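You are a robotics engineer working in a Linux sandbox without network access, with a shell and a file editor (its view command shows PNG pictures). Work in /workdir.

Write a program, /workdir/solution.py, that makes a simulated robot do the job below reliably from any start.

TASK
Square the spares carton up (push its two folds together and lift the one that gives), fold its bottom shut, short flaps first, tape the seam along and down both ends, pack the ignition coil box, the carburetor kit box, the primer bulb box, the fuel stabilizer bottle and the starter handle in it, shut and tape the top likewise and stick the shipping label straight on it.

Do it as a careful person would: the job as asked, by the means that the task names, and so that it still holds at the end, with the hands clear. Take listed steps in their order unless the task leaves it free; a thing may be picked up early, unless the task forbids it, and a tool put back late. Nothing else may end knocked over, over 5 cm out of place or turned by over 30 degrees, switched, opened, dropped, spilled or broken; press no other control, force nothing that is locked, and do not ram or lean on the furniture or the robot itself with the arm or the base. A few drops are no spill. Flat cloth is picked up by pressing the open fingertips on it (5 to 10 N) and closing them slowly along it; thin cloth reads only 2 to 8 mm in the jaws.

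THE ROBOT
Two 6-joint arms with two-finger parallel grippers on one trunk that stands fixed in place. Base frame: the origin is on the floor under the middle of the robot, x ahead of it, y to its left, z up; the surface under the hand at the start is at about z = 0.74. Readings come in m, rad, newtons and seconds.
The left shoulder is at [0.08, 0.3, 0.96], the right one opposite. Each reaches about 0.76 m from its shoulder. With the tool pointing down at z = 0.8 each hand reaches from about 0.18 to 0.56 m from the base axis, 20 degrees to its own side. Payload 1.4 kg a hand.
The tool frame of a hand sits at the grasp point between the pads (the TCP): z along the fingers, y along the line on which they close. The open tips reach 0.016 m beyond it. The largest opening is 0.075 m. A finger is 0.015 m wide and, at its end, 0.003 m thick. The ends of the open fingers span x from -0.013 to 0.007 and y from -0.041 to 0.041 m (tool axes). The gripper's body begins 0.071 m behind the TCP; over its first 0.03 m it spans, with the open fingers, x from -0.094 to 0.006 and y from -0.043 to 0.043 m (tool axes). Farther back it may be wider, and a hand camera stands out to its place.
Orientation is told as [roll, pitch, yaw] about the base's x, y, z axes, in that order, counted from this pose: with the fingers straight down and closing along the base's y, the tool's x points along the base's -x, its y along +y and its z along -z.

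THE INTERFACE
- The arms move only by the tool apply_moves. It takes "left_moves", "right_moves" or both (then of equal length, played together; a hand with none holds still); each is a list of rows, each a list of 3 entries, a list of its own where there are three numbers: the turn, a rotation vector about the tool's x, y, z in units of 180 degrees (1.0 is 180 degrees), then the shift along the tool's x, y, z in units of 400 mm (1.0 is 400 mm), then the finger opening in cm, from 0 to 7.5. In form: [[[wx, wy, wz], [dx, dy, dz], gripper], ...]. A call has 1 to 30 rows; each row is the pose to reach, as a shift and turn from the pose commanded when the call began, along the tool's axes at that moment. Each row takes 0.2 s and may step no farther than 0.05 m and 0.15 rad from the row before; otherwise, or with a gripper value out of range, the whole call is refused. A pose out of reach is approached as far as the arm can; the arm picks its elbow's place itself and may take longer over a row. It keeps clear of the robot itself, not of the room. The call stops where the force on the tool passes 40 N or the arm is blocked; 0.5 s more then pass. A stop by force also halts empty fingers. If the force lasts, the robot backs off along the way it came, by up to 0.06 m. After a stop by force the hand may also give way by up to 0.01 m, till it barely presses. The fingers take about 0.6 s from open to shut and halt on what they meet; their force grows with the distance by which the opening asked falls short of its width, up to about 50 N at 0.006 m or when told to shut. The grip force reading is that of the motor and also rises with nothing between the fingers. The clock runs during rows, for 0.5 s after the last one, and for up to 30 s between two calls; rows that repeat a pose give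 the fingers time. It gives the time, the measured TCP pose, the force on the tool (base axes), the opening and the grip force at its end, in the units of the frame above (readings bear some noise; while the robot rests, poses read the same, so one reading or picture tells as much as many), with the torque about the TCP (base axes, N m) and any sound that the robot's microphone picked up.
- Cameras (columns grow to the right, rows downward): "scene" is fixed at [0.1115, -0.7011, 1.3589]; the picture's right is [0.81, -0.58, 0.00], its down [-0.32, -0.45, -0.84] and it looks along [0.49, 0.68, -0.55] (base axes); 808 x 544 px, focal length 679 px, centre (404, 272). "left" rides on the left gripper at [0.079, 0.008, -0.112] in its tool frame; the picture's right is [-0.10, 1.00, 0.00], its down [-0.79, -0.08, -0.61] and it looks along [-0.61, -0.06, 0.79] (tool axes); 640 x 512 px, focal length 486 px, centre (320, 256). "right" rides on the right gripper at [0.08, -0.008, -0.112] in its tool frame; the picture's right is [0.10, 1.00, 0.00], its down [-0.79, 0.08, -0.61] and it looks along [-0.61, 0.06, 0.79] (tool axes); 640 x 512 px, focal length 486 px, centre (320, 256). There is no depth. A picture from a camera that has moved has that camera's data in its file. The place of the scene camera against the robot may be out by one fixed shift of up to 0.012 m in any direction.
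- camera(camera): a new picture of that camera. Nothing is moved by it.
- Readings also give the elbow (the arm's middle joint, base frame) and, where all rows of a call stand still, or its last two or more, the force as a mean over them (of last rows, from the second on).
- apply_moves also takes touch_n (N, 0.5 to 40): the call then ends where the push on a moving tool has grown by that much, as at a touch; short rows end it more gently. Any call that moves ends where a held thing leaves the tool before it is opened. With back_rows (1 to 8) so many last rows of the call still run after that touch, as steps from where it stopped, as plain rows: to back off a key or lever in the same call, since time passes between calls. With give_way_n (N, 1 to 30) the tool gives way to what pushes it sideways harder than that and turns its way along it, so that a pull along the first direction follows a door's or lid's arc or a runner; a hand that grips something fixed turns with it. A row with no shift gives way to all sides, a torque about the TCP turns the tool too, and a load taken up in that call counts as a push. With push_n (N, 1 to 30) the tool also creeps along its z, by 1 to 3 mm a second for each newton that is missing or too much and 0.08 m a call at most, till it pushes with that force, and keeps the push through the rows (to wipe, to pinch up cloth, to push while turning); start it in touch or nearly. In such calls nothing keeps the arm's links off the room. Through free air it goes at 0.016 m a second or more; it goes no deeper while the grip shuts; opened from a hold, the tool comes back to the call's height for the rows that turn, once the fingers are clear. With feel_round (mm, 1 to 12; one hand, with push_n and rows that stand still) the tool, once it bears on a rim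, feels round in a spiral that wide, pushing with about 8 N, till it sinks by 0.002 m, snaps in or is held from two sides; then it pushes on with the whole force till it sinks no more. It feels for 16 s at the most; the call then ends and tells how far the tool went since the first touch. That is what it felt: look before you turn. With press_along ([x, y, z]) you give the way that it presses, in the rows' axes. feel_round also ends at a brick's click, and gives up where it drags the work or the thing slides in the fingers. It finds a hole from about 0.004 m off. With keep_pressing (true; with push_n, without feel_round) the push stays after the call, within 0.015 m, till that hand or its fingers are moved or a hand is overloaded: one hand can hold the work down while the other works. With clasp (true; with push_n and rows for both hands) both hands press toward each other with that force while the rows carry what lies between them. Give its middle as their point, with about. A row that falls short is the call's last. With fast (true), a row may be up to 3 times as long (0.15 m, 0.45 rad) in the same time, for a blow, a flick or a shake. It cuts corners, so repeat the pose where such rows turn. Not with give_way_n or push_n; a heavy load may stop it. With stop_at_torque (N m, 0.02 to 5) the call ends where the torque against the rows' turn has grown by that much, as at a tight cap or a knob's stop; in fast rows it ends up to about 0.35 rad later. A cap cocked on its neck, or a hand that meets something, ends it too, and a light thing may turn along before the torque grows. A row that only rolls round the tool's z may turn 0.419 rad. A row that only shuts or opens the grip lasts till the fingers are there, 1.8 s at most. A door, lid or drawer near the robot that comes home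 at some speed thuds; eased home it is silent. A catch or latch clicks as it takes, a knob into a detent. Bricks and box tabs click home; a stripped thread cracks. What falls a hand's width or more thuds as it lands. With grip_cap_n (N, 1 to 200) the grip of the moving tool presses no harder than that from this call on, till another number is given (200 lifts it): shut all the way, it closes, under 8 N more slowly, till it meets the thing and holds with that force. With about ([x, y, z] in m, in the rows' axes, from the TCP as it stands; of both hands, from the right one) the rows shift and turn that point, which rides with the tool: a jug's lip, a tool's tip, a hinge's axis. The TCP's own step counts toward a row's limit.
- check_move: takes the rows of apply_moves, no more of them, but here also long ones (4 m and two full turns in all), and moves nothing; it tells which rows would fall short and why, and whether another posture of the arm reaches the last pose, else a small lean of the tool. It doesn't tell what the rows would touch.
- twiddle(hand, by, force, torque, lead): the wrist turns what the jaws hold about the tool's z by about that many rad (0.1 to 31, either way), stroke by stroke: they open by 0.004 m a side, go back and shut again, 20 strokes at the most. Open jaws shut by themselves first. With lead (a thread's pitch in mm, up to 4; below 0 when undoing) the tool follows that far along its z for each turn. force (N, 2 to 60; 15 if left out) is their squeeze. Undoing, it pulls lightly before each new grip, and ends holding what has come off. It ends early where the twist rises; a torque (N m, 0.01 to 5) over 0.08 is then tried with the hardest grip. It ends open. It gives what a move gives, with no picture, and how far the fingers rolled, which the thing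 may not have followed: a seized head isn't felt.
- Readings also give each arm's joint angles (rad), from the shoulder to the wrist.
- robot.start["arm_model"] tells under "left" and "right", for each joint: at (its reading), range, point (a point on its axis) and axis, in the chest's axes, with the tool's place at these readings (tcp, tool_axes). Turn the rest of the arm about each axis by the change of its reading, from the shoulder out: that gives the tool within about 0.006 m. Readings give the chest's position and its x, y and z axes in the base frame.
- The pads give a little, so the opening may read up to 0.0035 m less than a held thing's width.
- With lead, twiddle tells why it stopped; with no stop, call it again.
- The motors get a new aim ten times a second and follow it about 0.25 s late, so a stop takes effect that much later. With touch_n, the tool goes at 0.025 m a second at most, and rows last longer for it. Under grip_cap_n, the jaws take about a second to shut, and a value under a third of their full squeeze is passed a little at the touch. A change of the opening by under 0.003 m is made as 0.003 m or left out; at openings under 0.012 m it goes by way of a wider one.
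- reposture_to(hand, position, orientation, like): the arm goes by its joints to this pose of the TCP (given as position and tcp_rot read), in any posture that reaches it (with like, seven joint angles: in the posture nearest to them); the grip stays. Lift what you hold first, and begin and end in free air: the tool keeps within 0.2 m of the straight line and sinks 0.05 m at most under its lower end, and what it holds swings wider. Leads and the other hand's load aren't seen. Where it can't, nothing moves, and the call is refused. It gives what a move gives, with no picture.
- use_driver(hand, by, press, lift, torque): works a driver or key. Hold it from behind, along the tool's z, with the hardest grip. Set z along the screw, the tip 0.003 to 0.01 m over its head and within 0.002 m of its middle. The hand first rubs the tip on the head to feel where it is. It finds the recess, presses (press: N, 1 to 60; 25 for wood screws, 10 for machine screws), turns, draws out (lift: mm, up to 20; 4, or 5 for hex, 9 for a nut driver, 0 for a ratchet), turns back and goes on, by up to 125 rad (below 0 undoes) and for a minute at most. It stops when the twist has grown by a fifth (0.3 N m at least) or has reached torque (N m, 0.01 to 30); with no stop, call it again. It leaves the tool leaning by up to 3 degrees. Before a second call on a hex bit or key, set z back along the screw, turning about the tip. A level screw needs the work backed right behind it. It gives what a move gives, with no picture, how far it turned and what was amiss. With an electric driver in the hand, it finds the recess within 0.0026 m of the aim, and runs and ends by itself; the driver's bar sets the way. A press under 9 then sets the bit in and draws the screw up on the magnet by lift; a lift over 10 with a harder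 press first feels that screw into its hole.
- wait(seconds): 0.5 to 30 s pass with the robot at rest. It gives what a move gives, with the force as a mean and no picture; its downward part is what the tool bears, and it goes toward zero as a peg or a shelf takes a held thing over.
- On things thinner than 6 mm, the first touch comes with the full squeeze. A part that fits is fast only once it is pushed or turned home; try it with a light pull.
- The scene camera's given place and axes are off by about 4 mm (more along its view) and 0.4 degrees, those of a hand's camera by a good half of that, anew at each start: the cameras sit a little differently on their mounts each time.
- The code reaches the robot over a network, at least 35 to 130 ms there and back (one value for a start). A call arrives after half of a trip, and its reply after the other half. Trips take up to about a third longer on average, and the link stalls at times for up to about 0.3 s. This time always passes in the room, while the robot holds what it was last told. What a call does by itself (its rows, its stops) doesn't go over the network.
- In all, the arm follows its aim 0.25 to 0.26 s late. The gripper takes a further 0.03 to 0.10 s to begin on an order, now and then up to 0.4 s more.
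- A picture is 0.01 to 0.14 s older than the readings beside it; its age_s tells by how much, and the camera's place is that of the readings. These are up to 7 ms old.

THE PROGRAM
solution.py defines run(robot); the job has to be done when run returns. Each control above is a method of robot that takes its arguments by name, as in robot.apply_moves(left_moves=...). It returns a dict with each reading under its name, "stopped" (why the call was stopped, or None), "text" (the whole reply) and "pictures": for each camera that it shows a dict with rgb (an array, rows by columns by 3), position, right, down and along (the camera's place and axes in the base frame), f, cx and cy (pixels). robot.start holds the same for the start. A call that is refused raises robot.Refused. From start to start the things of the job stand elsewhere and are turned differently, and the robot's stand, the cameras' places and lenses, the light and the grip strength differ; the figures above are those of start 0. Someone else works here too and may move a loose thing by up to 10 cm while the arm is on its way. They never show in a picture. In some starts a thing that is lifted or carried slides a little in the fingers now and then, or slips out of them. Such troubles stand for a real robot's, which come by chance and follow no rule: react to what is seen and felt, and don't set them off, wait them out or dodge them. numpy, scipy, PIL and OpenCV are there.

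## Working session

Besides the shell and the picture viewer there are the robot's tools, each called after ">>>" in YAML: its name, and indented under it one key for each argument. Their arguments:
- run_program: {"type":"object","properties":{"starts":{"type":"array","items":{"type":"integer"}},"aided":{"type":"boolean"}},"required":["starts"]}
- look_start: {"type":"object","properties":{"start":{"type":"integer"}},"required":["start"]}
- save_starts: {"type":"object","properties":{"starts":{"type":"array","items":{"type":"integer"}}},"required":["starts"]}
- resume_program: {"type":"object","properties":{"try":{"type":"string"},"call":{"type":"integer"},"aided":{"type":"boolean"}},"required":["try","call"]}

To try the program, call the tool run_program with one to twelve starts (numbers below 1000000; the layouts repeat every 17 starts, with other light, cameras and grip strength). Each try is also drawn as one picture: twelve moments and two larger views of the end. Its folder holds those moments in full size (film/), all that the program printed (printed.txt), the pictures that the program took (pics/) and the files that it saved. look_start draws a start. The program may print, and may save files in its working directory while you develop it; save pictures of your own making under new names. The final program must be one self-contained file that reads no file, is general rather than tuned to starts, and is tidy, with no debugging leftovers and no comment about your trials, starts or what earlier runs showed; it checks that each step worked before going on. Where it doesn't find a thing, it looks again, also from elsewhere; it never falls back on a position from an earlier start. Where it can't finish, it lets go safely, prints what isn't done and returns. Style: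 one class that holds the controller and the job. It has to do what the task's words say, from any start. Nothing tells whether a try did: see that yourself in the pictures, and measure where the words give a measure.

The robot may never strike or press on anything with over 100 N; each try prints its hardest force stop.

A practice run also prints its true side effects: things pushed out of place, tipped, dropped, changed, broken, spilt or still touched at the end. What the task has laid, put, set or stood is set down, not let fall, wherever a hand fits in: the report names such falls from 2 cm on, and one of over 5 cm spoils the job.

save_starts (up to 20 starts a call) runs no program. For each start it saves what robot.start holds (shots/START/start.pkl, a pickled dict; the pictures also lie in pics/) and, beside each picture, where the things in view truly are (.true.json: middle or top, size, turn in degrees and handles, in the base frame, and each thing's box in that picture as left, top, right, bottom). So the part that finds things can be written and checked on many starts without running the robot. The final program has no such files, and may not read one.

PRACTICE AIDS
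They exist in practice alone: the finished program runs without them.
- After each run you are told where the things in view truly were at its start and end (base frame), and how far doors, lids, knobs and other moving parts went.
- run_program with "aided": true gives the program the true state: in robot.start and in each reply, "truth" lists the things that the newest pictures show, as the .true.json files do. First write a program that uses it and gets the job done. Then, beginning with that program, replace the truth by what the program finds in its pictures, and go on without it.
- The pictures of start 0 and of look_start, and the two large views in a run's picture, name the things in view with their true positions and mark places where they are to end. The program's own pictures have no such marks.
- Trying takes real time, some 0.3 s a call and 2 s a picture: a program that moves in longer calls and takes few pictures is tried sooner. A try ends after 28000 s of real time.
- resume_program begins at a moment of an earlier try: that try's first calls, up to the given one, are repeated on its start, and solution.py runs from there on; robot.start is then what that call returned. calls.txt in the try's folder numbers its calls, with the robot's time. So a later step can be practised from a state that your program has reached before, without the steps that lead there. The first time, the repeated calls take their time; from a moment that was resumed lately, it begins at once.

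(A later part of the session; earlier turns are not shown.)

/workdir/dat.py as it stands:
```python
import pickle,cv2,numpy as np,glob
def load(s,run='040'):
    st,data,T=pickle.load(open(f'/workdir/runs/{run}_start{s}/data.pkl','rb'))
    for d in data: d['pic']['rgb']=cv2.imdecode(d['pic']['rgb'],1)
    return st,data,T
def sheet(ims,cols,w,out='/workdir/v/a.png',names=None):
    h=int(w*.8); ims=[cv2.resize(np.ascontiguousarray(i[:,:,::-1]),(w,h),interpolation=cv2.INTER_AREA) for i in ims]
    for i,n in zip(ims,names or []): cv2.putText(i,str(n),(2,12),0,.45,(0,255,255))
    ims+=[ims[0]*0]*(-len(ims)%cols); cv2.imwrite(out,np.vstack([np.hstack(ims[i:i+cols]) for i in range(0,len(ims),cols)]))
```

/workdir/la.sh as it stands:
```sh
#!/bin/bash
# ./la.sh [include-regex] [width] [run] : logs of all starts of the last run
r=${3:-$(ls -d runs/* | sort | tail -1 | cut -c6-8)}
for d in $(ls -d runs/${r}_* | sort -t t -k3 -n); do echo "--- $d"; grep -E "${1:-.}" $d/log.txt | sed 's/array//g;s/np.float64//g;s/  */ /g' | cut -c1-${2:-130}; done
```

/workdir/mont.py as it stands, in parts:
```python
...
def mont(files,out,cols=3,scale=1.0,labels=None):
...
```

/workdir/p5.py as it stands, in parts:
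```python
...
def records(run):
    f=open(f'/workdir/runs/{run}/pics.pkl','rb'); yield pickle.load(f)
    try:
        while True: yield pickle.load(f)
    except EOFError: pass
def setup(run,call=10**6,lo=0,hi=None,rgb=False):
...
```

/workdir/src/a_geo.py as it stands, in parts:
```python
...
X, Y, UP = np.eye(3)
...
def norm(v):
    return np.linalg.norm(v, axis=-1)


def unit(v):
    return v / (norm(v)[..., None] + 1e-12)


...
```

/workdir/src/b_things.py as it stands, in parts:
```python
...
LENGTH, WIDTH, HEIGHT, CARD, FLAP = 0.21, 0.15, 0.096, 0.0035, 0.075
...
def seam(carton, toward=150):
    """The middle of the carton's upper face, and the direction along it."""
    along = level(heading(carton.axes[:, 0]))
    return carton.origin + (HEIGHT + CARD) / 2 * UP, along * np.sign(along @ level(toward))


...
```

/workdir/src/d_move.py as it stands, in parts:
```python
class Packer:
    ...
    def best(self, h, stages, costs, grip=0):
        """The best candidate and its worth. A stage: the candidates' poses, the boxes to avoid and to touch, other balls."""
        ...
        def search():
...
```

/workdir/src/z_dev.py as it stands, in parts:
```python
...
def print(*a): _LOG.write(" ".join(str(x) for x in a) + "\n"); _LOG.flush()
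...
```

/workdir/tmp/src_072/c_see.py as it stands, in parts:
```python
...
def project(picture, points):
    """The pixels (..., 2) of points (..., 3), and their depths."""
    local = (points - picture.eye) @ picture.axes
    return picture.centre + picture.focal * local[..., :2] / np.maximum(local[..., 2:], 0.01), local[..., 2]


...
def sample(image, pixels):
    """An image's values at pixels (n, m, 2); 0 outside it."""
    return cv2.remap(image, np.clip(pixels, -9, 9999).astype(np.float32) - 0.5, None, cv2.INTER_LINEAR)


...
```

```bash
cd /workdir; ./la.sh "label grip|label plan|approach label" 110 073
```

```text
--- runs/073_start0
 label plan 80 1 1.29
 label plan 70 1 1.29
 label plan 60 1 1.29
 label plan 50 1 1.29
 approach label f -7 -3 mm -0.0 deg -> -6 -3 mm -0.2 deg dz -2 0.95 131
 label grip 0.0002 50.4
 label grip 0.0002 50.3
--- runs/073_start1
 label plan 80 1 1.29
 label plan 70 1 1.29
 label plan 60 1 1.29
 label plan 50 1 1.29
 approach label f -3 2 mm -0.2 deg -> 0 -0 mm 0.0 deg dz -3 0.95 131
 label grip 0.0 59.3
 label grip 0.0 58.9
 label plan 80 1 1.15
 label plan 70 1 1.16
 label plan 60 1 1.28
 label plan 50 1 1.23
 approach label f 5 -17 mm -0.3 deg -> 2 2 mm -1.2 deg dz -4 0.39 94
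 label plan 80 1 1.08
 label plan 70 1 1.22
 label plan 60 1 1.29
 label plan 50 1 1.12
 approach label f -2 -0 mm -0.8 deg -> -0 3 mm -0.4 deg dz -2 0.37 131
 label grip 0.0 45.2
 label grip 0.0 44.8
 label plan 80 1 1.08
 label plan 70 1 0.89
 label plan 60 1 1.21
 label plan 50 1 1.25
 approach label f -1 2 mm -0.1 deg -> -0 3 mm -0.1 deg dz -2 0.34 137
 label grip 0.0 45.6
 label grip 0.0 45.4
 label plan 80 1 0.97
 label plan 70 1 1.19
 label plan 60 3 0.79
 label plan 50 1 0.77
 approach label f -3 -2 mm -0.2 deg -> -0 3 mm -0.3 deg dz -2 0.38 133
 label grip 0.0 45.2
 label grip 0.0 45.8
--- runs/073_start2
 label plan 80 7 0.36
 label plan 70 7 0.36
 label plan 60 7 0.36
 label plan 50 7 0.36
 approach label f -10 1 mm -0.1 deg -> -10 -1 mm 0.3 deg dz -1 0.98 133
 label grip 0.0 49.5
 label grip 0.0 50.2
 label plan 80 7 0.3
 label plan 70 7 0.37
 label plan 60 7 0.29
 label plan 50 7 0.38
 approach label f -10 -1 mm 0.3 deg -> -10 -2 mm 0.8 deg dz -1 0.48 138
 label grip 0.0 36.4
 label grip 0.0 36.6
 label plan 80 7 0.18
 label plan 70 7 0.27
 label plan 60 7 0.25
 label plan 50 7 0.32
 approach label f -10 -2 mm 0.8 deg -> -10 -2 mm 0.6 deg dz -1 0.48 138
 label grip 0.0 38.4
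 label grip 0.0 38.8
 label plan 80 7 0.37
 label plan 70 7 0.1
 label plan 60 7 0.15
 label plan 50 7 0.27
 approach label f -10 -2 mm 0.6 deg -> -10 -2 mm 0.7 deg dz -1 0.48 141
 label grip 0.0 38.3
 label grip 0.0 38.8
 label plan 80 7 -0.08
 label plan 70 7 0.37
 label plan 60 7 0.44
 label plan 50 7 0.17
 approach label f -10 -2 mm 0.7 deg -> -10 -2 mm 0.6 deg dz -1 0.48 141
 label grip 0.0 38.9
 label grip 0.0 38.4
--- runs/073_start3
--- runs/073_start4
--- runs/073_start6
 label plan 80 None -inf
 label plan 70 0 0.42
 label plan 60 0 1.21
 label plan 50 0 1.21
 approach label f -9 3 mm -1.1 deg -> -2 4 mm -0.9 deg dz 1 0.91 117
 label grip 0.0 51.1
 label grip 0.0 51.4
 label plan 80 None -inf
 label plan 70 0 0.4
 label plan 60 0 1.17
 label plan 50 0 1.2
 approach label f -1 4 mm -0.9 deg -> 12 -4 mm 0.1 deg dz 2 0.41 109
 label plan 80 7 -0.27
 label plan 70 0 0.18
 label plan 60 2 0.55
 label plan 50 4 0.56
 approach label f -11 2 mm 2.2 deg -> -4 4 mm 0.1 deg dz 2 0.35 130
 label grip 0.0 39.1
 label grip 0.0 39.7
 label plan 80 None -inf
 label plan 70 0 0.05
 label plan 60 0 1.04
 label plan 50 2 0.88
 approach label f -2 3 mm -0.7 deg -> -3 6 mm -0.7 deg dz 2 0.46 118
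 label grip 0.0 39.2
 label grip 0.0 39.2
 label plan 80 None -inf
 label plan 70 0 0.32
 label plan 60 0 1.27
 label plan 50 0 1.13
 approach label f -3 6 mm -0.7 deg -> -3 4 mm -0.8 deg dz 2 0.44 113
 label grip 0.0 39.2
 label grip 0.0 39.8
--- runs/073_start7
--- runs/073_start8
--- runs/073_start9
 label plan 80 1 1.05
 label plan 70 1 1.05
 label plan 60 1 1.05
 label plan 50 1 1.05
 approach label f -7 7 mm 0.9 deg -> -6 5 mm -0.3 deg dz 0 0.94 130
 label grip 0.0003 50.7
 label grip 0.0003 51.0
--- runs/073_start10
 label plan 80 1 1.29
 label plan 70 1 1.29
 label plan 60 1 1.29
 label plan 50 1 1.29
 approach label f -10 -0 mm 0.1 deg -> -12 -2 mm 0.5 deg dz -4 0.88 114
 label grip 0.0 54.3
 label grip 0.0 53.5
 label plan 80 1 1.2
 label plan 70 1 1.18
 label plan 60 1 1.23
 label plan 50 1 1.25
 approach label f -12 -2 mm 0.5 deg -> -13 -2 mm -2.3 deg dz -3 0.26 133
 label grip 0.0 40.7
 label grip 0.0 41.5
 label plan 80 1 1.04
 label plan 70 1 1.07
 label plan 60 1 1.28
 label plan 50 1 1.18
 approach label f -14 -4 mm -0.3 deg -> -12 -3 mm 0.7 deg dz -3 0.36 135
 label plan 80 None -inf
 label plan 70 0 0.04
 label plan 60 0 0.91
 label plan 50 0 1.09
 approach label f -162 -138 mm -128.0 deg -> -152 -130 mm -122.0 deg dz 1 0.08 126
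 label plan 80 1 0.78
 label plan 70 1 0.95
 label plan 60 1 0.84
 label plan 50 1 0.92
 approach label f -10 -1 mm 0.7 deg -> -12 -2 mm 0.4 deg dz -3 0.37 138
 label grip 0.0 42.1
 label grip 0.0 41.6
--- runs/073_start11
--- runs/073_start13
 label plan 80 7 0.46
 label plan 70 7 0.46
 label plan 60 4 0.74
 label plan 50 4 0.74
 approach label f -7 -1 mm -0.3 deg -> -1 2 mm -0.0 deg dz -1 0.77 132
 label grip 0.0003 59.0
 label grip 0.0003 58.9
```

```bash
cd /workdir; grep -nE "Trouble|    at |MARK|STOP|snap|thud|== (held|touch|half|trouble)" runs/073_start3/log.txt | cut -c1-190 | head -70
```

```text
16:MARK finding the things call 77 t 173.0 cpu 28
25:Trouble: the starter handle wasn't where it had been
26:    at approach:1263 < take:1281 < transfer:1345 < bring:1470 < arrange:1505 #86
27:== trouble #87 at [0.374 0.051 0.746] x -76.5 z [0.97 0.23 0.  ] skew 2 bot [0 0 0 0] top [? ? 0 0]
80:Trouble: the right hand found no free way
81:    at travel:984 < reach:994 < arrange:1508 < square_up:1602 < attempt:2037 #191
82:== trouble #192 at [0.322 0.199 0.809] x -86.8 z [ 1.    0.06 -0.  ] skew 61 bot [1 0 0 0] top [? ? 0 0]
120:MARK squaring the carton up call 259 t 468.2 cpu 54
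162:MARK folding the bottom's short flaps call 323 t 563.3 cpu 60
182:MARK folding the bottom's long flaps call 356 t 613.2 cpu 63
188:== held #384 at [ 0.421 -0.014  0.864] x -29.8 z [ 0.  0. -1.] skew 87 bot [90 90 2 90] top [3 ? ? ?]
192:== touch #391 at [ 0.421 -0.015  0.864] x -29.8 z [ 0.  0. -1.] skew 88 bot [90 90 2 90] top [4 0 ? 1]
199:== half #395 at [ 0.417 -0.022  0.863] x -30.3 z [ 0.  0. -1.] skew 88 bot [90 90 2 90] top [9 0 ? 1]
205:Trouble: the tape wasn't cut
206:    at tape:1882 < attempt:2037 #405
207:== trouble #406 at [0.335 0.014 0.864] x -33.7 z [-0.  0. -1.] skew 88 bot [52 85 0 89] top [2 0 ? 1]
213:  TEXT 428 ['heard: thud']
215:Trouble: the carton has been moved
216:    at check_carton:1239 < reach:995 < carry:1643 < stand:1684 < tape:1830 #432
217:== trouble #433 at [ 0.384 -0.002  0.818] x -17.0 z [-0.29 -0.96 -0.  ] skew 88 bot [51 85 1 88] top [6 ? ? 1]
222:Trouble: the right hand found no free way
223:    at travel:984 < reach:994 < carry:1643 < stand:1684 < tape:1830 #439
224:== trouble #440 at [ 0.387 -0.01   0.819] x -15.7 z [-0.27 -0.96 -0.  ] skew 88 bot [56 ? 1 88] top [3 0 1 1]
228:Trouble: the carton isn't seen as it should be
229:    at see_carton:1225 < attempt:2036 #459
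230:== trouble #460 at [ 0.387 -0.011  0.819] x -16.0 z [-0.27 -0.96 -0.  ] skew 88 bot [53 86 1 88] top [3 ? 1 1]
234:Trouble: the carton isn't seen as it should be
235:    at see_carton:1225 < attempt:2036 #479
236:== trouble #480 at [ 0.387 -0.011  0.818] x -16.0 z [-0.28 -0.96  0.  ] skew 88 bot [53 ? ? 88] top [3 0 1 1]
```

```bash
cd /workdir; sed -n 163,204p runs/073_start3/log.txt | cut -c1-170; ls runs/073_start3/*.jpg | tr '\n' ' ' | sed 's/runs.073_start3.//g'
```

```text
   carry [ 0.42 -0.02] -30 [ 0.  0. -1.] 1.07 (array([-1., -0., -0.]), {'right': ((234), (58), (180), (0)), 'left': ((156), (52), (0), (0))})
   find carton #336 -4 -4 -1 mm -0.8 deg sk 87/87 0.92 282 | -15 -3 -1 mm -66.8 deg sk 92/87 0.28 228
   plans [[0.86, 0.88]]
   sweep left 3 off 0.002 f -0.2 [-0.3  0.4  0.3]
   sweep right 0 off 0.002 f -0.2 [-0.1 -0.1 -0.3]
   sweep left 16 off 0.004 f 4.4 [-1.7 -3.7 -1.5]
   sweep right 17 off 0.002 f 4.8 [ 1.4  3.9 -3.1]
   sweep left 23 off 0.007 f 7.2 [-2.6 -5.6 -3.8]
   sweep right 35 off 0.003 f 7.0 [ 2.3  5.  -4.4]
   sweep left 39 off 0.015 f 7.6 [-3.6 -5.8 -3.7]
   sweep right 57 off 0.009 f 7.4 [ 2.4  5.  -5.2]
   sweep left 61 off 0.020 f 7.0 [-3.2 -5.5 -4.5]
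   sweep right 95 off 0.020 f 4.4 [ 1.6  3.8 -4.8]
   sweep left 93 off 0.026 f 5.2 [-1.9 -5.2 -5.5]
   sweep right 95 off 0.018 f 4.3 [ 1.3  3.3 -4.6]
== bent #349 at [ 0.412 -0.04   0.863] x -27.1 z [ 0.    0.01 -1.  ] skew 87 bot [90 89 2 90] top [11 ? -1 ?]
  #349 t=602.2 l pt [0.445 0.021 0.912] e [ 10.8  23.  -10.3] deg [ 4.9 -1.1  1.9] F [1.4, 5.6, 7.4] w 0.0 14.0
  #349 t=602.2 r pt [ 0.395 -0.051  0.91 ] e [ -9.4 -13.2 -14.6] deg [-4.1  2.4 -0.3] F [0.0, -2.5, 4.7] w 0.0 37.1
   find carton #356 -3 -4 -1 mm -2.3 deg sk 87/87 0.77 224
MARK folding the bottom's long flaps call 356 t 613.2 cpu 63
   carry [ 0.42 -0.02] -30 [ 0.  0. -1.] 1.17 (array([-1., -0., -0.]), {'right': ((234), (58), (0), (0)), 'left': ((246), (58), (180), (0))})
   find carton #369 -3 -7 -1 mm -1.6 deg sk 88/87 0.63 265 | -3 -7 -1 mm -1.5 deg sk 88/87 0.61 264
   approach tape gu -11 -8 mm 0.4 deg -> -8 -8 mm -0.1 deg dz 5 0.8 119
   grip tape gu 0.022 52.2
   held tape gu #378 [-0.0015 -0.0023  2.5091] 0.68 38
== held #384 at [ 0.421 -0.014  0.864] x -29.8 z [ 0.  0. -1.] skew 87 bot [90 90 2 90] top [3 ? ? ?]
  #384 t=657.9 l pt [0.347 0.006 0.917] e [-11.9  -4.9   1.8] deg [-1.3  2.3 -0.6] F [-3.1, 1.8, 22.4] w 0.04 0.7
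  #384 t=657.9 r pt [ 0.439 -0.21   0.833] e [ 0.8  0.9 -2.3] deg [ 0.4  0.5 -0.1] F [0.2, -0.3, -4.1] w 0.0218 51.9
   held tape gu #386 [-0.0035 -0.0017  4.1054] 0.33 43
== touch #391 at [ 0.421 -0.015  0.864] x -29.8 z [ 0.  0. -1.] skew 88 bot [90 90 2 90] top [4 0 ? 1]
  #391 t=669.7 l pt [0.348 0.004 0.918] e [-10.9  -6.6   2.3] deg [-1.8  2.  -0.6] F [-6.2, 3.7, 20.0] w 0.04 0.0
  #391 t=669.7 r pt [ 0.522 -0.089  0.876] e [ 0.4 -3.8 -5.4] deg [ 0.1  1.  -1.1] F [5.7, -2.3, -3.5] w 0.0218 52.1
   #391 run -0.159 n -0.0 side 3.0 Fn 5.6 drag 0.5 w 0.0218
   #392 run -0.093 n -8.0 side -1.8 Fn 0.3 drag 3.1 w 0.0218
   #393 run -0.050 n -18.1 side 2.6 Fn -0.4 drag 0.0 w 0.0218
   #394 run -0.018 n -18.9 side 5.7 Fn 1.1 drag 1.2 w 0.0218
== half #395 at [ 0.417 -0.022  0.863] x -30.3 z [ 0.  0. -1.] skew 88 bot [90 90 2 90] top [9 0 ? 1]
  #395 t=675.7 l pt [ 0.345 -0.002  0.918] e [-14.1 -12.7   2.6] deg [-3.1  2.7 -1.6] F [-2.6, -0.9, 17.5] w 0.0401 1.5
  #395 t=675.7 r pt [ 0.432 -0.039  0.902] e [ -5.5  -4.6 -18.9] deg [-1.2  2.7 -0.6] F [4.7, 2.6, -2.1] w 0.0218 52.0
   #398 run -0.001 n -37.6 side 22.4 Fn 0.3 drag 0.9 w 0.0218
   #399 run 0.051 n -52.4 side 26.7 Fn -1.0 drag 0.8 w 0.0218
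   #400 run 0.158 n -26.1 side 16.0 Fn -0.3 drag 0.4 w 0.0218
s01_trouble_scene.jpg s02_handover_scene.jpg s03_alone_scene.jpg s04_over_scene.jpg s05_trouble_scene.jpg s06_handover_scene.jpg s07_alone_scene.jpg s08_over_scene.jpg s09_bent_scene.jpg s10_bent_scene.jpg s11_bent_scene.jpg s12_held_scene.jpg s13_touch_scene.jpg s14_half_scene.jpg s15_trouble_scene.jpg s16_trouble_scene.jpg s17_trouble_scene.jpg s18_trouble_scene.jpg s19_trouble_scene.jpg s20_end_scene.jpg 
```

```bash
cd /workdir; cat mont.py; r=runs/073_start3; python3 mont.py v/a.png 2 0.9 $r/s11_bent_scene.jpg $r/s12_held_scene.jpg $r/s14_half_scene.jpg $r/s15_trouble_scene.jpg; ./la.sh "== (held|bent)" 140 073 | sed 's/at \[.*skew//' | head -120 | paste -sd' ' | sed 's/--- /\n/g; s/== //g' | cut -c1-700
```

```text
import sys,cv2,numpy as np
def mont(files,out,cols=3,scale=1.0,labels=None):
    ims=[cv2.imread(f) if isinstance(f,str) else f for f in files]
    h=max(i.shape[0] for i in ims); w=max(i.shape[1] for i in ims)
    rows=(len(ims)+cols-1)//cols
    M=np.zeros((rows*h,cols*w,3),np.uint8)
    for k,i in enumerate(ims):
        i=i.copy()
        lab=labels[k] if labels else (files[k][-28:] if isinstance(files[k],str) else str(k))
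        cv2.putText(i,lab,(5,20),0,0.6,(0,255,255),2)
        M[k//cols*h:k//cols*h+i.shape[0],k%cols*w:k%cols*w+i.shape[1]]=i
    if scale!=1: M=cv2.resize(M,None,fx=scale,fy=scale,interpolation=cv2.INTER_AREA if scale<1 else cv2.INTER_CUBIC)
    cv2.imwrite(out,M)
if __name__=='__main__':
    mont(sys.argv[4:],sys.argv[1],int(sys.argv[2]),float(sys.argv[3]))

runs/073_start0 bent #400  88 bot [0 95 0 96] top [2 0 0 1] bent #419  86 bot [0 143 0 152] top [0 0 ? 1] bent #452  89 bot [90 90 88 92] top [4 ? 0 ?] held #476  88 bot [90 90 90 92] top [0 0 ? 1] bent #577  88 bot [? 90 ? 90] top [0 -79 1 -78] bent #816  88 bot [? ? 90 89] top [0 87 1 90] bent #836  88 bot [? 89 ? 89] top [0 144 1 142] bent #883  88 bot [? ? ? ?] top [90 90 90 90] held #908  88 bot [? 89 ? ?] top [90 90 90 90] 
runs/073_start1 bent #229  89 bot [0 91 0 97] top [? 0 ? 0] bent #248  89 bot [0 145 ? 148] top [0 0 ? 0] bent #281  89 bot [90 90 90 90] top [2 ? ? ?] held #303  88 bot [90 90 90 90] top [? ? ? 0] bent #399  88 bot [? 89 ? 89] top [0 -75 0 -78] bent #651  88 bot [? ? 90 89] top [0 92 0 93] bent #670  88 bot [90 89 ? 89] top [0 144 0 142] bent #706  88 bot [? ? ? ?] top [88 89 87 89] held #731  88 bot [? 89 ? ?] top [90 90 90 90] 
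runs/073_start2 bent #224  90 bot [1 93 0 85] top [0 0 0 1] bent #243  89 bot [1 144 0 142] top [0 0 0 1] bent #276  89 bot [90 90 90 90] top [1 0 0 1] held #303  88 bot [90 90 90 90] top [0 ? ? ?] bent #405  88 bot [90 89 90 89] top [1 -80 0 -79] bent #678  88 bot [? ? 90 89] top [1 89 0 88] bent #697  88 bot [90 89 ? 89] top [? 144 0 142] bent #731  88 bot [? ? ? ?] top [90 90 88 90] held #754  88 bot [? 89 ? ?] top [90 90 90 90] 
runs/073_start3 bent #297  90 bot [0 92 0 89] top [0 0 ? 1] bent #316  90 bot [0 142 ? 146] top [0 0 ? 1] bent #349  87 bot [90 89 2 90] top [11 ? -1 ?] held #384  87 bot [90 90 2 90] top [3 ? ? ?] 
runs/073_start4 bent #249  90 bot [0 94 0 98] top [1 0 0 0] bent #268  90 bot [0 141 ? 147] top [0 0 ? 0] bent #301  88 bot [90 90 2 90] top [7 0 ? 0] held #340  87 bot [90 90 2 90] top [0 0 ? 0] held #409  87 bot [90 90 1 90] top [0 0 ? 0] held #486  88 bot [90 90 13 90] top [0 0 ? 0] held #556  89 bot [90 90 89 90] top [0 0 ? 0] bent #652  89 bot [? 89 ? 89] top [0 -75 7 -84] bent #893  89 bot [? ? 90 89] top [0 2 7 2] bent #918  89 bot [? ? ? ?] top [0 2 7 2] bent #942  89 bot [? ? 90 ?] top [0 2 7 2] bent #967  89 bot [? ? ? 89] top [0 2 7 2] bent #992  89 bot [? ? 90 ?] top [0 2 7 2] 
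runs/073_start6 bent #222  88 bot [0 85 0 92] top [? 0 ? 1] bent #241  88 bot [0 147 ? 146] top [? 0 ? 1] bent #275  88 bot [90 90 85 90] top [2 ? ? ?] held #297  88 bot [90 90 90 90] top [? ? ? 1] held #371  89 bot [90 90 90 90] top [? ? ? 1] bent #471  89 bot [? 89 ? 89] top [1 -77 0 -80] bent #710  89 bot [? ? ? ?] top [1 91 0 88] bent #729  89 bot [? 89 ? 89] top [1 144 0 142] bent #777  89 bot [? ? ? ?] top [90 90 88 90] held #803  89 bot [? 89 ? ?] top [90 90 90 90] 
runs/073_start7 
runs/073_start8 bent #282  92 bot [1 94 0 102] top [1 0 ? 0] bent #301  92 bot [1 150 ? 152] top [0 0 ? 0] bent #337  89 bot [90 91 90 92] top [3 ? 0 ?] held #364  89 bot [90 91 90 92] top [2 ? ? 0] held #434  89 bot [90 91 90 ?] top [1 0 ? ?] bent #528  89 bot [? 90 ? 90] top [1 -76 0 -80] 
runs/073_start9 bent #153  88 bot [1 96 0 93] top [? 0 ? 0] bent #172  88 bot [1 141 ? 146] top [? 0 ? 0] bent #206  90 bot [90 90 90 90] top [2 ? ? ?] held #232  89 bot [90 90 90 90] top [? ? ? 0] bent #331  89 bot [? 89 ? 89] top [0 -74 0 -83] bent #597  89 bot [? ? 90 89] top [0 94 0 91] bent #616  89 bot [90 ? ? ?] top [0 144 0 142] bent #653  89 bot [? ? ? ?] top [90 90 90 90] held #681  89 bot [? 89 ? ?] top [90 90 90 90] 
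runs/073_start10 bent #292  90 bot [0 85 0 90] top [1 0 ? 0] bent #311  90 bot [0 142 0 142] top [1 0 1 0] bent #347  91 bot [90 90 90 90] top [3 0 0 0] held #373  90 bot [90 90 90 90] top [0 0 ? 0] bent #472  90 bot [? 89 ? 89] top [0 -81 1 -82] bent #738  90 bot [? ? ? ?] top [0 88 1 93] bent #757  90 bot [90 89 ? 89] top [? 144 1 142] bent #790  90 bot [? ? ? ?] top [87 89 89 89] held #816  90 bot [? 89 ? ?] top [90 90 90 90] 
runs/073_start11 bent #324  88 bot [-1 98 0 94] top [? 0 ? 0] bent #343  88 bot [-1 146 ? 146] top [1 0 ? 0] bent #377  89 bot [90 90 90 90] top [0 0 2 ?] held #400  89 bot [90 90 90 90] top [0 ? ? 0] bent #502  89 bot [? 89 ? 89] top [0 -81 0 -82] 
runs/073_start13 bent #240  92 bot [0 98 0 94] top [1 0 ? 1] bent #259  91 bot [0 142 ? 145] top [0 0 ? 1] bent #293  89 bot [90 90 86 90] top [0 ? 0 1] held #316  89 bot [90 90 90 90] top [0 0 ? 1] held #381  89 bot [90 90 90 ?] top [0 ? ? 1] bent #475  89 bot [? 89 ? 89] top [0 -82 0 -77] bent #697  89 bot [? ? ? ?] top [0 87 0 93] bent #716  89 bot [? 89 ? 89] top [0 144 0 142] bent #761  89 bot [? ? ? ?] top [90 90 88 90] held #783  89 bot [? 89 ? ?] top [90 90 90 90]
```

View /workdir/v/a.png

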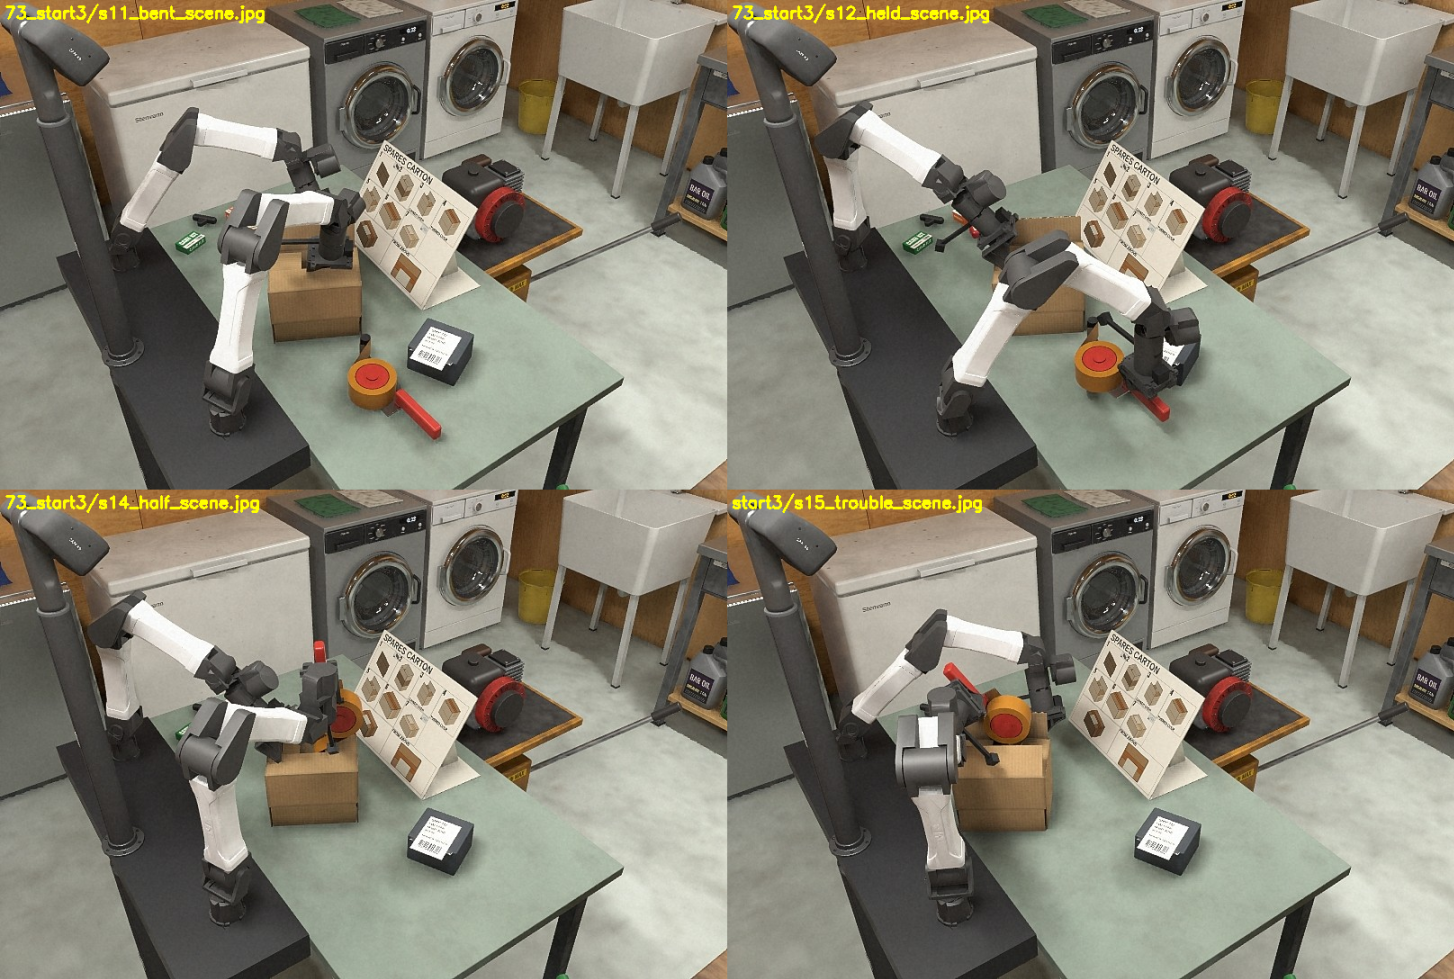

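```bash
cd /workdir; cat > p20.py <<'E'
from p5 import *
import re
for s in (0,1,2,3,4,6,8,9,10,11,13):
    run=f'073_start{s}'; L=open(f'runs/{run}/log.txt').read()
    marks=[(m[1],int(m[2])) for m in re.finditer(r"MARK folding the (\w+)'s short flaps call (\d+)",L)]
    it=records(run); next(it); out={}
    for d in it:
        for end,n in marks:
            if n-8<=d['n']<=n+22:
                for w in ('right','left'):
                    t=d['truth'].get(f'spares carton {w} {end} flap')
                    if t: out.setdefault((end,w),[]).append(round(t['now'],1))
    print(s,{k[0][0]+k[1][0]:(v[0],v[-1]) for k,v in out.items()})
E
python3 p20.py
```

```text
0 {'br': (87.1, 86.6), 'bl': (92.5, 92.4), 'tr': (87.5, 87.4), 'tl': (85.9, 85.8)}
1 {'br': (88.0, 87.9), 'bl': (90.2, 90.2), 'tr': (87.5, 87.5), 'tl': (86.0, 85.9)}
2 {'br': (87.9, 87.8), 'bl': (86.0, 85.9), 'tr': (87.6, 87.5), 'tl': (85.9, 85.9)}
3 {'br': (85.8, 85.8), 'bl': (89.2, 89.1)}
4 {'br': (85.8, 85.7), 'bl': (89.8, 89.7)}
6 {'br': (89.5, 89.4), 'bl': (88.6, 88.6), 'tr': (87.6, 87.4), 'tl': (85.9, 85.8)}
8 {'br': (91.6, 91.5), 'bl': (92.4, 92.3)}
9 {'br': (85.4, 85.3), 'bl': (88.6, 88.5), 'tr': (87.6, 87.5), 'tl': (86.1, 86.0)}
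10 {'br': (86.5, 86.4), 'bl': (85.9, 85.8), 'tr': (87.5, 87.4), 'tl': (85.9, 85.8)}
11 {'br': (88.8, 88.8), 'bl': (89.0, 88.9)}
13 {'br': (86.5, 86.4), 'bl': (87.8, 87.7), 'tr': (87.5, 87.4), 'tl': (85.9, 85.8)}
```

```bash
cd /workdir; for s in 6 8 13; do echo "--- $s"; awk '/== held/{c++} c==1' runs/073_start$s/log.txt | grep -vE " [lr] pt |find|carry|plans" | head -24 | cut -c1-130 | sed 's/ w 0.0.*//'; done
```

```text
--- 6
== held #297 at [ 0.423 -0.024  0.864] x -27.6 z [-0.  0. -1.] skew 88 bot [90 90 90 90] top [? ? ? 1]
   held tape gu #300 [-0.0007 -0.0036  4.9652] 0.33 39
== touch #305 at [ 0.423 -0.025  0.864] x -27.7 z [-0.  0. -1.] skew 88 bot [90 90 90 90] top [? ? ? 1]
   #305 run -0.159 n -0.0 side 3.4 Fn 5.6 drag 2.0
   #306 run -0.135 n 1.0 side -0.4 Fn 5.4 drag 2.2
   #307 run -0.118 n -0.8 side -4.9 Fn 0.2 drag 3.0
   #308 run -0.080 n -1.0 side 2.4 Fn 0.9 drag 0.5
   #309 run -0.048 n 2.2 side -1.7 Fn 6.1 drag 0.6
   #310 run -0.015 n 1.0 side -0.8 Fn 5.3 drag 0.8
== half #311 at [ 0.423 -0.025  0.864] x -27.6 z [ 0.  0. -1.] skew 88 bot [90 90 90 90] top [? ? ? 1]
   #314 run -0.015 n 1.0 side -0.8 Fn 5.4 drag 0.7
   #315 run 0.016 n 2.0 side 0.2 Fn 6.1 drag 0.6
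   #316 run 0.049 n 0.4 side -1.3 Fn 5.5 drag 0.9
   #317 run 0.084 n 0.0 side -2.0 Fn 5.9 drag 0.5
   #318 run 0.149 n -2.5 side 15.5 Fn 0.6 drag 2.4
  TEXT 319 ['heard: rip']
   #319 run 0.158 n -4.7 side 7.0 Fn 4.9 drag 0.0
  TEXT 321 ['heard: snap']
   held tape gu #327 [-0.0055 -0.0004  5.412 ] 0.73 44
Trouble: the tape doesn't hold the flaps down
    at tape:1889 < attempt:2037 #341
== trouble #342 at [ 0.425 -0.036  0.864] x -24.8 z [ 0.  0. -1.] skew 89 bot [53 89 53 88] top [2 ? ? 1]
   approach tape gu -13 13 mm 0.3 deg -> -9 -1 mm -0.4 deg dz 5 0.82 121
   grip tape gu 0.0218 50.7
--- 8
== held #364 at [ 0.423 -0.017  0.864] x -29.5 z [-0.  0. -1.] skew 89 bot [90 91 90 92] top [2 ? ? 0]
   held tape gu #367 [-0.0013  0.0005 -1.1873] 0.21 34
  TEXT 371 ['heard: rip']
== touch #372 at [ 0.423 -0.017  0.864] x -29.5 z [-0.  0. -1.] skew 89 bot [90 91 90 92] top [2 ? ? 0]
   #372 run -0.156 n -0.0 side -0.7 Fn 5.3 drag -0.1
  TEXT 373 ['heard: rip']
   #373 run -0.066 n -6.3 side 2.4 Fn 0.1 drag 0.8
  TEXT 374 ['heard: snap, rip, rip']
   #374 run -0.033 n 2.3 side -2.4 Fn 5.1 drag 0.2
  TEXT 375 ['heard: rip']
   #375 run -0.014 n 0.7 side 0.8 Fn 5.6 drag 0.3
== half #376 at [ 0.423 -0.017  0.864] x -29.5 z [-0.  0. -1.] skew 89 bot [90 91 90 92] top [2 ? ? 0]
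   #379 run -0.013 n 0.2 side 0.9 Fn 5.6 drag 0.2
  TEXT 380 ['heard: rip']
   #380 run 0.025 n 2.1 side -2.0 Fn 6.3 drag 0.2
  TEXT 381 ['heard: rip']
   #381 run 0.064 n 1.5 side -1.0 Fn 7.6 drag -1.0
  TEXT 382 ['heard: rip']
   #382 run 0.120 n -3.4 side 0.4 Fn 6.9 drag 3.4
   #383 run 0.144 n -2.3 side 12.7 Fn 1.8 drag 1.1
  TEXT 384 ['heard: rip']
   #384 run 0.155 n -4.5 side 0.9 Fn 5.8 drag 1.9
  TEXT 388 ['heard: snap']
   held tape gu #394 [-0.0014 -0.0003 -2.0046] 0.62 34
--- 13
== held #316 at [ 0.434 -0.02   0.864] x -27.2 z [ 0. -0. -1.] skew 89 bot [90 90 90 90] top [0 0 ? 1]
   held tape gu #319 [ 0.004  -0.0001  6.179 ] 0.31 32
  TEXT 323 ['heard: rip']
== touch #324 at [ 0.434 -0.021  0.864] x -27.2 z [ 0.  0. -1.] skew 89 bot [90 90 90 90] top [1 0 ? 1]
   #324 run -0.159 n -0.0 side 0.4 Fn 5.0 drag 0.2
  TEXT 325 ['heard: rip']
   #325 run -0.067 n -4.5 side 3.0 Fn 0.8 drag 0.9
  TEXT 326 ['heard: rip, rip']
   #326 run -0.034 n 2.2 side -2.5 Fn 5.4 drag 0.1
  TEXT 327 ['heard: rip']
   #327 run -0.015 n 0.5 side -1.2 Fn 5.1 drag -0.0
== half #328 at [ 0.434 -0.021  0.864] x -27.3 z [-0.  0. -1.] skew 89 bot [90 90 90 90] top [1 0 ? 1]
   #331 run -0.014 n 0.2 side -0.7 Fn 5.2 drag -0.1
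  TEXT 332 ['heard: rip']
   #332 run 0.022 n 1.7 side -2.7 Fn 5.2 drag 0.1
  TEXT 333 ['heard: rip, rip']
   #333 run 0.057 n 2.3 side -3.7 Fn 4.7 drag 0.4
  TEXT 334 ['heard: rip']
   #334 run 0.093 n 0.0 side -1.9 Fn 5.4 drag 0.1
   #335 run 0.141 n -1.5 side 7.3 Fn -0.4 drag 0.3
   #336 run 0.155 n -2.8 side 2.5 Fn 3.6 drag -0.4
  TEXT 337 ['heard: rip']
  TEXT 339 ['heard: snap, rip']
  TEXT 343 ['heard: snap']
```

```bash
cd /workdir; cat > tp.py <<'E'
import re,sys,glob
for d in sorted(glob.glob(f'runs/{sys.argv[1]}_start*'),key=lambda x:int(x.split('start')[1])):
    out='';on=False
    for l in open(d+'/log.txt'):
        if l.startswith('== held'): on=True; out+=f"\n{d[9:]} {l.split()[2]}:"
        elif on:
            m=re.search(r'run (\S+) n (\S+) side (\S+) Fn (\S+)',l)
            if m: out+=f" [{1e3*float(m[1]):.0f} n{float(m[2]):.0f} F{float(m[4]):.0f}]"
            m=re.search(r"TEXT (\d+).*heard: ([^']*)",l)
            if m: out+=' '+m[2].replace('rip','r').replace('snap','SNAP'+m[1]).replace(', ',',')
            if 'held tape' in l and 'SNAP' not in out.split('\n')[-1]: x=l.split('[')[1].split(']')[0].split(); out+=" g(%.0f,%.0f,%.0f)"%(1e3*float(x[0]),1e3*float(x[1]),float(x[2]))
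            if l.startswith('Trouble'): out+=' !'+l[9:30].strip(); on=False
            if l.startswith('MARK'): on=False; out+=' OK'
    print(out,end='')
print()
E
python3 tp.py 073 | grep -v "start[34]"; grep -A1 "doesn't hold" runs/073_start{8,13}/log.txt >/dev/null; grep -A2 "doesn't hold" runs/073_start{8,13}/log.txt | grep trouble | cut -c1-170
```

```text
start0 #476: g(1,1,3) r [-159 n-0 F6] r [-137 n1 F5] [-121 n-5 F1] [-86 n-4 F0] r,r [-56 n2 F5] r [-25 n1 F5] [-24 n0 F5] r,r [7 n3 F5] r,r [39 n2 F5] r,r [73 n2 F6] r [103 n1 F5] [142 n5 F-0] r [158 n-2 F4] SNAP499 OK
start0 #908: g(-0,1,2) r [-159 n-0 F6] r [-137 n1 F5] [-120 n-4 F1] r [-83 n-4 F-0] r,r [-51 n2 F5] r [-20 n1 F5] [-18 n1 F5] r [16 n3 F4] r [51 n1 F4] r [86 n2 F6] r [152 n-4 F1] r [158 n1 F7] SNAP930 OK
start1 #303: g(1,2,2) r [-159 n-0 F5] r [-95 n-7 F0] r [-61 n-4 F2] r [-30 n1 F5] [-20 n-0 F4] [-19 n-0 F4] r [14 n1 F4] r [48 n1 F4] r [82 n1 F5] r [149 n-4 F-0] r [158 n-0 F6] r SNAP325 OK
start1 #731: g(-0,1,3) r [-159 n-0 F5] r [-137 n0 F5] r [-126 n-5 F2] [-94 n-5 F-1] r [-61 n-3 F2] r [-31 n0 F4] [-21 n1 F4] [-19 n0 F4] r [13 n1 F2] r [45 n2 F2] r [79 n0 F5] r [125 n-3 F2] [154 n-1 F1] r SNAP753 OK
start2 #303: g(1,-2,4) r [-159 n-0 F6] r [-142 n0 F5] [-140 n0 F4] [-136 n-0 F3] [-128 n-2 F2] r [-110 n-3 F1] r [-83 n-2 F3] r [-56 n1 F5] r [-29 n1 F4] [-23 n-0 F4] [-22 n0 F4] r [8 n2 F4] r,r [38 n-0 F4] r [69 n0 F5] r [102 n-0 F6] [144 n2 F-0] r [158 n-3 F6] r r,SNAP330 OK
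start2 #754: g(4,-1,4) r [-159 n-0 F5] r [-129 n-4 F4] [-92 n-7 F-2] r [-56 n-4 F2] r [-24 n-1 F3] [-24 n-0 F4] r [10 n0 F4] r [44 n2 F2] r [79 n1 F4] r [158 n-4 F-1] r SNAP774 OK
start6 #297: g(-1,-4,5) [-159 n-0 F6] [-135 n1 F5] [-118 n-1 F0] [-80 n-1 F1] [-48 n2 F6] [-15 n1 F5] [-15 n1 F5] [16 n2 F6] [49 n0 F6] [84 n0 F6] [149 n-2 F1] r [158 n-5 F5] SNAP321 !the tape doesn't hold
start6 #371: g(1,1,-3) r [-159 n-0 F5] r [-68 n-7 F0] SNAP381,r,r [-32 n-0 F5] r [-14 n1 F6] [-13 n0 F6] r,r [25 n2 F7] r [62 n2 F7] r,r [99 n1 F7] [138 n6 F2] [152 n-5 F4] r [158 n-3 F6] SNAP394 OK
start6 #803: g(2,1,-3) r [-159 n-0 F6] r [-120 n-9 F3] [-77 n-10 F0] r,r [-48 n-3 F5] r [-21 n-1 F4] [-20 n-1 F4] r,r [10 n1 F3] r [40 n1 F1] r,r [70 n1 F2] r [142 n-5 F-1] [158 n-6 F-0] r SNAP824 OK
start8 #364: g(-1,0,-1) r [-156 n-0 F5] r [-66 n-6 F0] SNAP374,r,r [-33 n2 F5] r [-14 n1 F6] [-13 n0 F6] r [25 n2 F6] r [64 n2 F8] r [120 n-3 F7] [144 n-2 F2] r [155 n-4 F6] SNAP388 !the tape doesn't hold
start8 #434: g(0,1,2) r [-159 n0 F6] r [-99 n-7 F0] [-59 n-5 F3] r [-24 n1 F6] [-24 n1 F6] r [10 n1 F7] r [45 n1 F6] r,r [82 n1 F7] r [154 n-8 F-1] r SNAP455 OK
start9 #232: g(-1,0,3) r [-159 n-0 F5] r [-139 n0 F5] [-138 n0 F3] [-118 n-3 F0] r [-84 n-2 F1] r [-55 n1 F5] [-24 n1 F4] [-23 n0 F4] [7 n2 F4] SNAP249,r [38 n1 F4] [71 n-0 F5] [137 n-5 F1] SNAP252 [157 n-5 F2] r SNAP254 OK
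start9 #681: g(-0,-1,3) r [-159 n-0 F5] r [-138 n-0 F5] [-137 n-1 F3] [-117 n-6 F-0] r [-83 n-2 F1] r [-55 n2 F5] r [-25 n1 F4] [-25 n1 F4] r [7 n1 F2] r [37 n2 F2] r,r [69 n0 F4] r [103 n0 F5] [137 n3 F-1] [157 n-3 F2] r SNAP704 OK
start10 #373: g(2,-2,6) r [-159 n-0 F6] r [-119 n-4 F3] [-76 n-4 F1] r,r [-43 n1 F6] r [-18 n1 F6] [-16 n1 F6] r,r [17 n2 F5] r [51 n1 F6] r [83 n1 F6] r [102 n-0 F5] [139 n2 F-1] r [156 n-2 F4] SNAP397 OK
start10 #816: g(3,-1,4) r [-159 n-0 F5] r [-73 n-7 F-0] r,r [-41 n-1 F4] r [-20 n0 F4] [-19 n0 F4] r [12 n1 F4] r [44 n1 F3] r [78 n1 F6] r [150 n-3 F1] r [158 n-2 F6] r SNAP838 OK
start11 #400: g(-1,1,2) r [-159 n-0 F6] r [-141 n-0 F5] [-141 n-0 F4] [-138 n-0 F4] [-118 n-2 F-0] r [-117 n-2 F2] [-94 n-0 F1] r,r [-62 n1 F3] r [-32 n1 F5] [-23 n1 F5] [-21 n-0 F5] r [9 n1 F5] r,r [40 n0 F4] r,r [71 n0 F4] r [102 n0 F6] [140 n0 F-1] r [158 n-5 F4] SNAP427 OK
start13 #316: g(4,-0,6) r [-159 n-0 F5] r [-67 n-4 F1] r,r [-34 n2 F5] r [-15 n0 F5] [-14 n0 F5] r [22 n2 F5] r,r [57 n2 F5] r [93 n0 F5] [141 n-2 F-0] [155 n-3 F4] r SNAP339,r SNAP343 !the tape doesn't hold
start13 #381: g(4,-1,3) r [-159 n0 F6] r [-136 n0 F5] [-118 n-5 F0] r [-79 n-4 F1] r,r [-49 n0 F5] r [-19 n0 F5] r [-19 n1 F5] r [14 n1 F5] r [47 n2 F5] r [79 n1 F5] r [150 n-5 F-0] r [158 n-2 F5] r,SNAP404 OK
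start13 #783: g(3,-2,6) r [-159 n-0 F6] r [-140 n-0 F5] [-139 n-0 F4] [-121 n-6 F1] r [-87 n-5 F0] r [-58 n1 F5] r [-29 n2 F5] [-21 n1 F5] [-19 n0 F5] r,r [11 n2 F4] r,r [40 n0 F4] r,r [72 n0 F6] r [100 n1 F6] [137 n-1 F-2] [158 n-3 F3] r SNAP810 OK
runs/073_start8/log.txt-== trouble #411 at [ 0.423 -0.017  0.864] x -29.4 z [-0.  0. -1.] skew 89 bot [90 91 90 92] top [2 ? 1 0]
runs/073_start13/log.txt-== trouble #359 at [ 0.433 -0.022  0.864] x -26.9 z [-0.  0. -1.] skew 89 bot [90 90 90 90] top [2 ? ? 1]
```

```bash
cd /workdir; cat > pv.py <<'E'
"""pv.py cols width  run:call:cam[:x0,y0,x1,y1] ..."""
from p5 import *
ims=[]
for a in sys.argv[3:]:
    run,n,cam,*crop=a.split(':'); it=records(run.replace('_','_start')); next(it)
    d=min((d for d in it if d['source']==cam and abs(d['n']-int(n))<40),key=lambda d:abs(d['n']-int(n)))
    im=cv2.imdecode(d['png'],1)
    if crop: x0,y0,x1,y1=map(int,crop[0].split(',')); im=im[y0:y1,x0:x1]
    w=int(sys.argv[2]); im=cv2.resize(im,(w,w*im.shape[0]//im.shape[1]),interpolation=cv2.INTER_CUBIC if w>im.shape[1] else cv2.INTER_AREA)
    cv2.putText(im,f"{run} #{d['n']}",(4,16),0,.55,(0,255,255),2); ims.append(im)
import mont; mont.mont(ims,'v/a.png',int(sys.argv[1]),1,['']*len(ims))
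E
python3 pv.py 3 500 073_6:300:right 073_6:374:right 073_6:327:right 073_0:479:right 073_13:319:right 073_9:235:right
```

```text
(no output)
```

View /workdir/v/a.png

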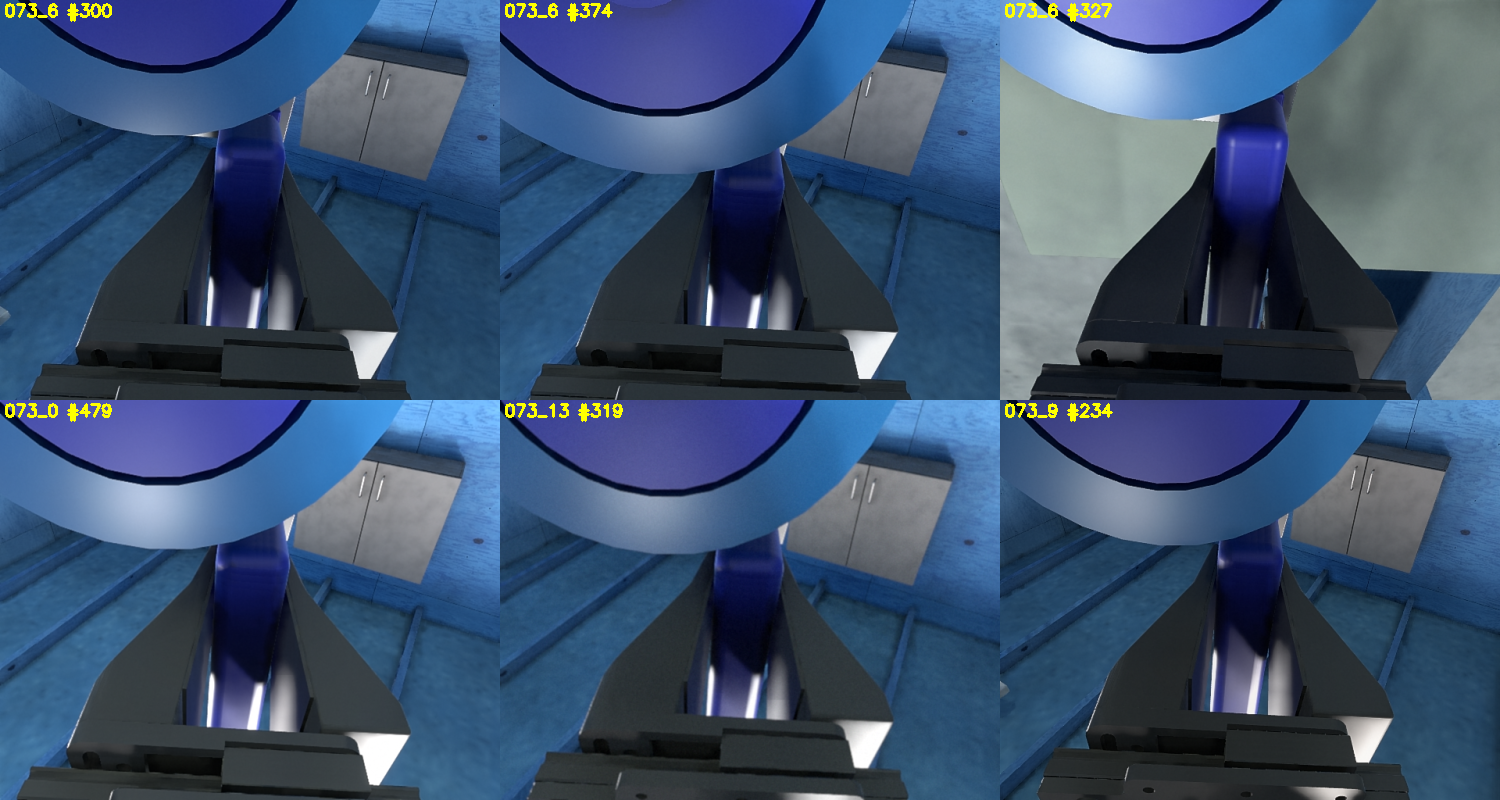

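```bash
cd /workdir; sed -i "s/im=cv2.imdecode(d\['png'\],1)/im=cv2.imdecode(d['png'],1)[:,:,::-1].copy()/" pv.py; cat > p21.py <<'E'
"""unfolded top + end walls of the taped carton: p21.py run_start:call ..."""
from p5 import *
import mont
def face(P,pics,o,u,v,n,hu,hv,sc=1500):
    a,b=np.meshgrid(np.arange(-hu,hu,1/sc),np.arange(-hv,hv,1/sc)); W=o+a[...,None]*u+b[...,None]*v; best=None
    for p in pics:
        px,d=project(p,W); vis=(sample(p.image,px)[...,3]==255).mean(); e=p.eye-o
        q=vis**3*(unit(e)@n)*p.focal/norm(e)
        if best is None or q>best[0]: best=q,sample(p.rgb,px)
    return best[1][:,:,::-1] if best[0]>0 else 0*best[1]
ims=[]
for arg in sys.argv[1:]:
    run,n=arg.split(':'); n=int(n); P,pics=setup(run.replace('_','_start'),n,lo=n-9,rgb=True); c=P.carton
    top,al=seam(c); ac=np.cross(UP,al); h=LENGTH/2+CARD
    row=[face(P,pics,top-h*al-.04*UP,UP,-ac,-al,.04,.06),face(P,pics,top,al,-ac,UP,h,.06),face(P,pics,top+h*al-.04*UP,-UP,-ac,al,.04,.06)]
    im=np.ascontiguousarray(np.hstack(row)); im=cv2.normalize(im,None,0,255,cv2.NORM_MINMAX); cv2.putText(im,arg,(4,14),0,.5,(0,255,255),1); ims.append(im)
mont.mont(ims,'v/a.png',3,1,['']*len(ims))
E
python3 p21.py $(grep -H "MARK taping" runs/073_start*/log.txt | sed -E 's/runs.073_start([0-9]+).*call ([0-9]+).*/073_\1:\2/')
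```

```text
(no output)
```

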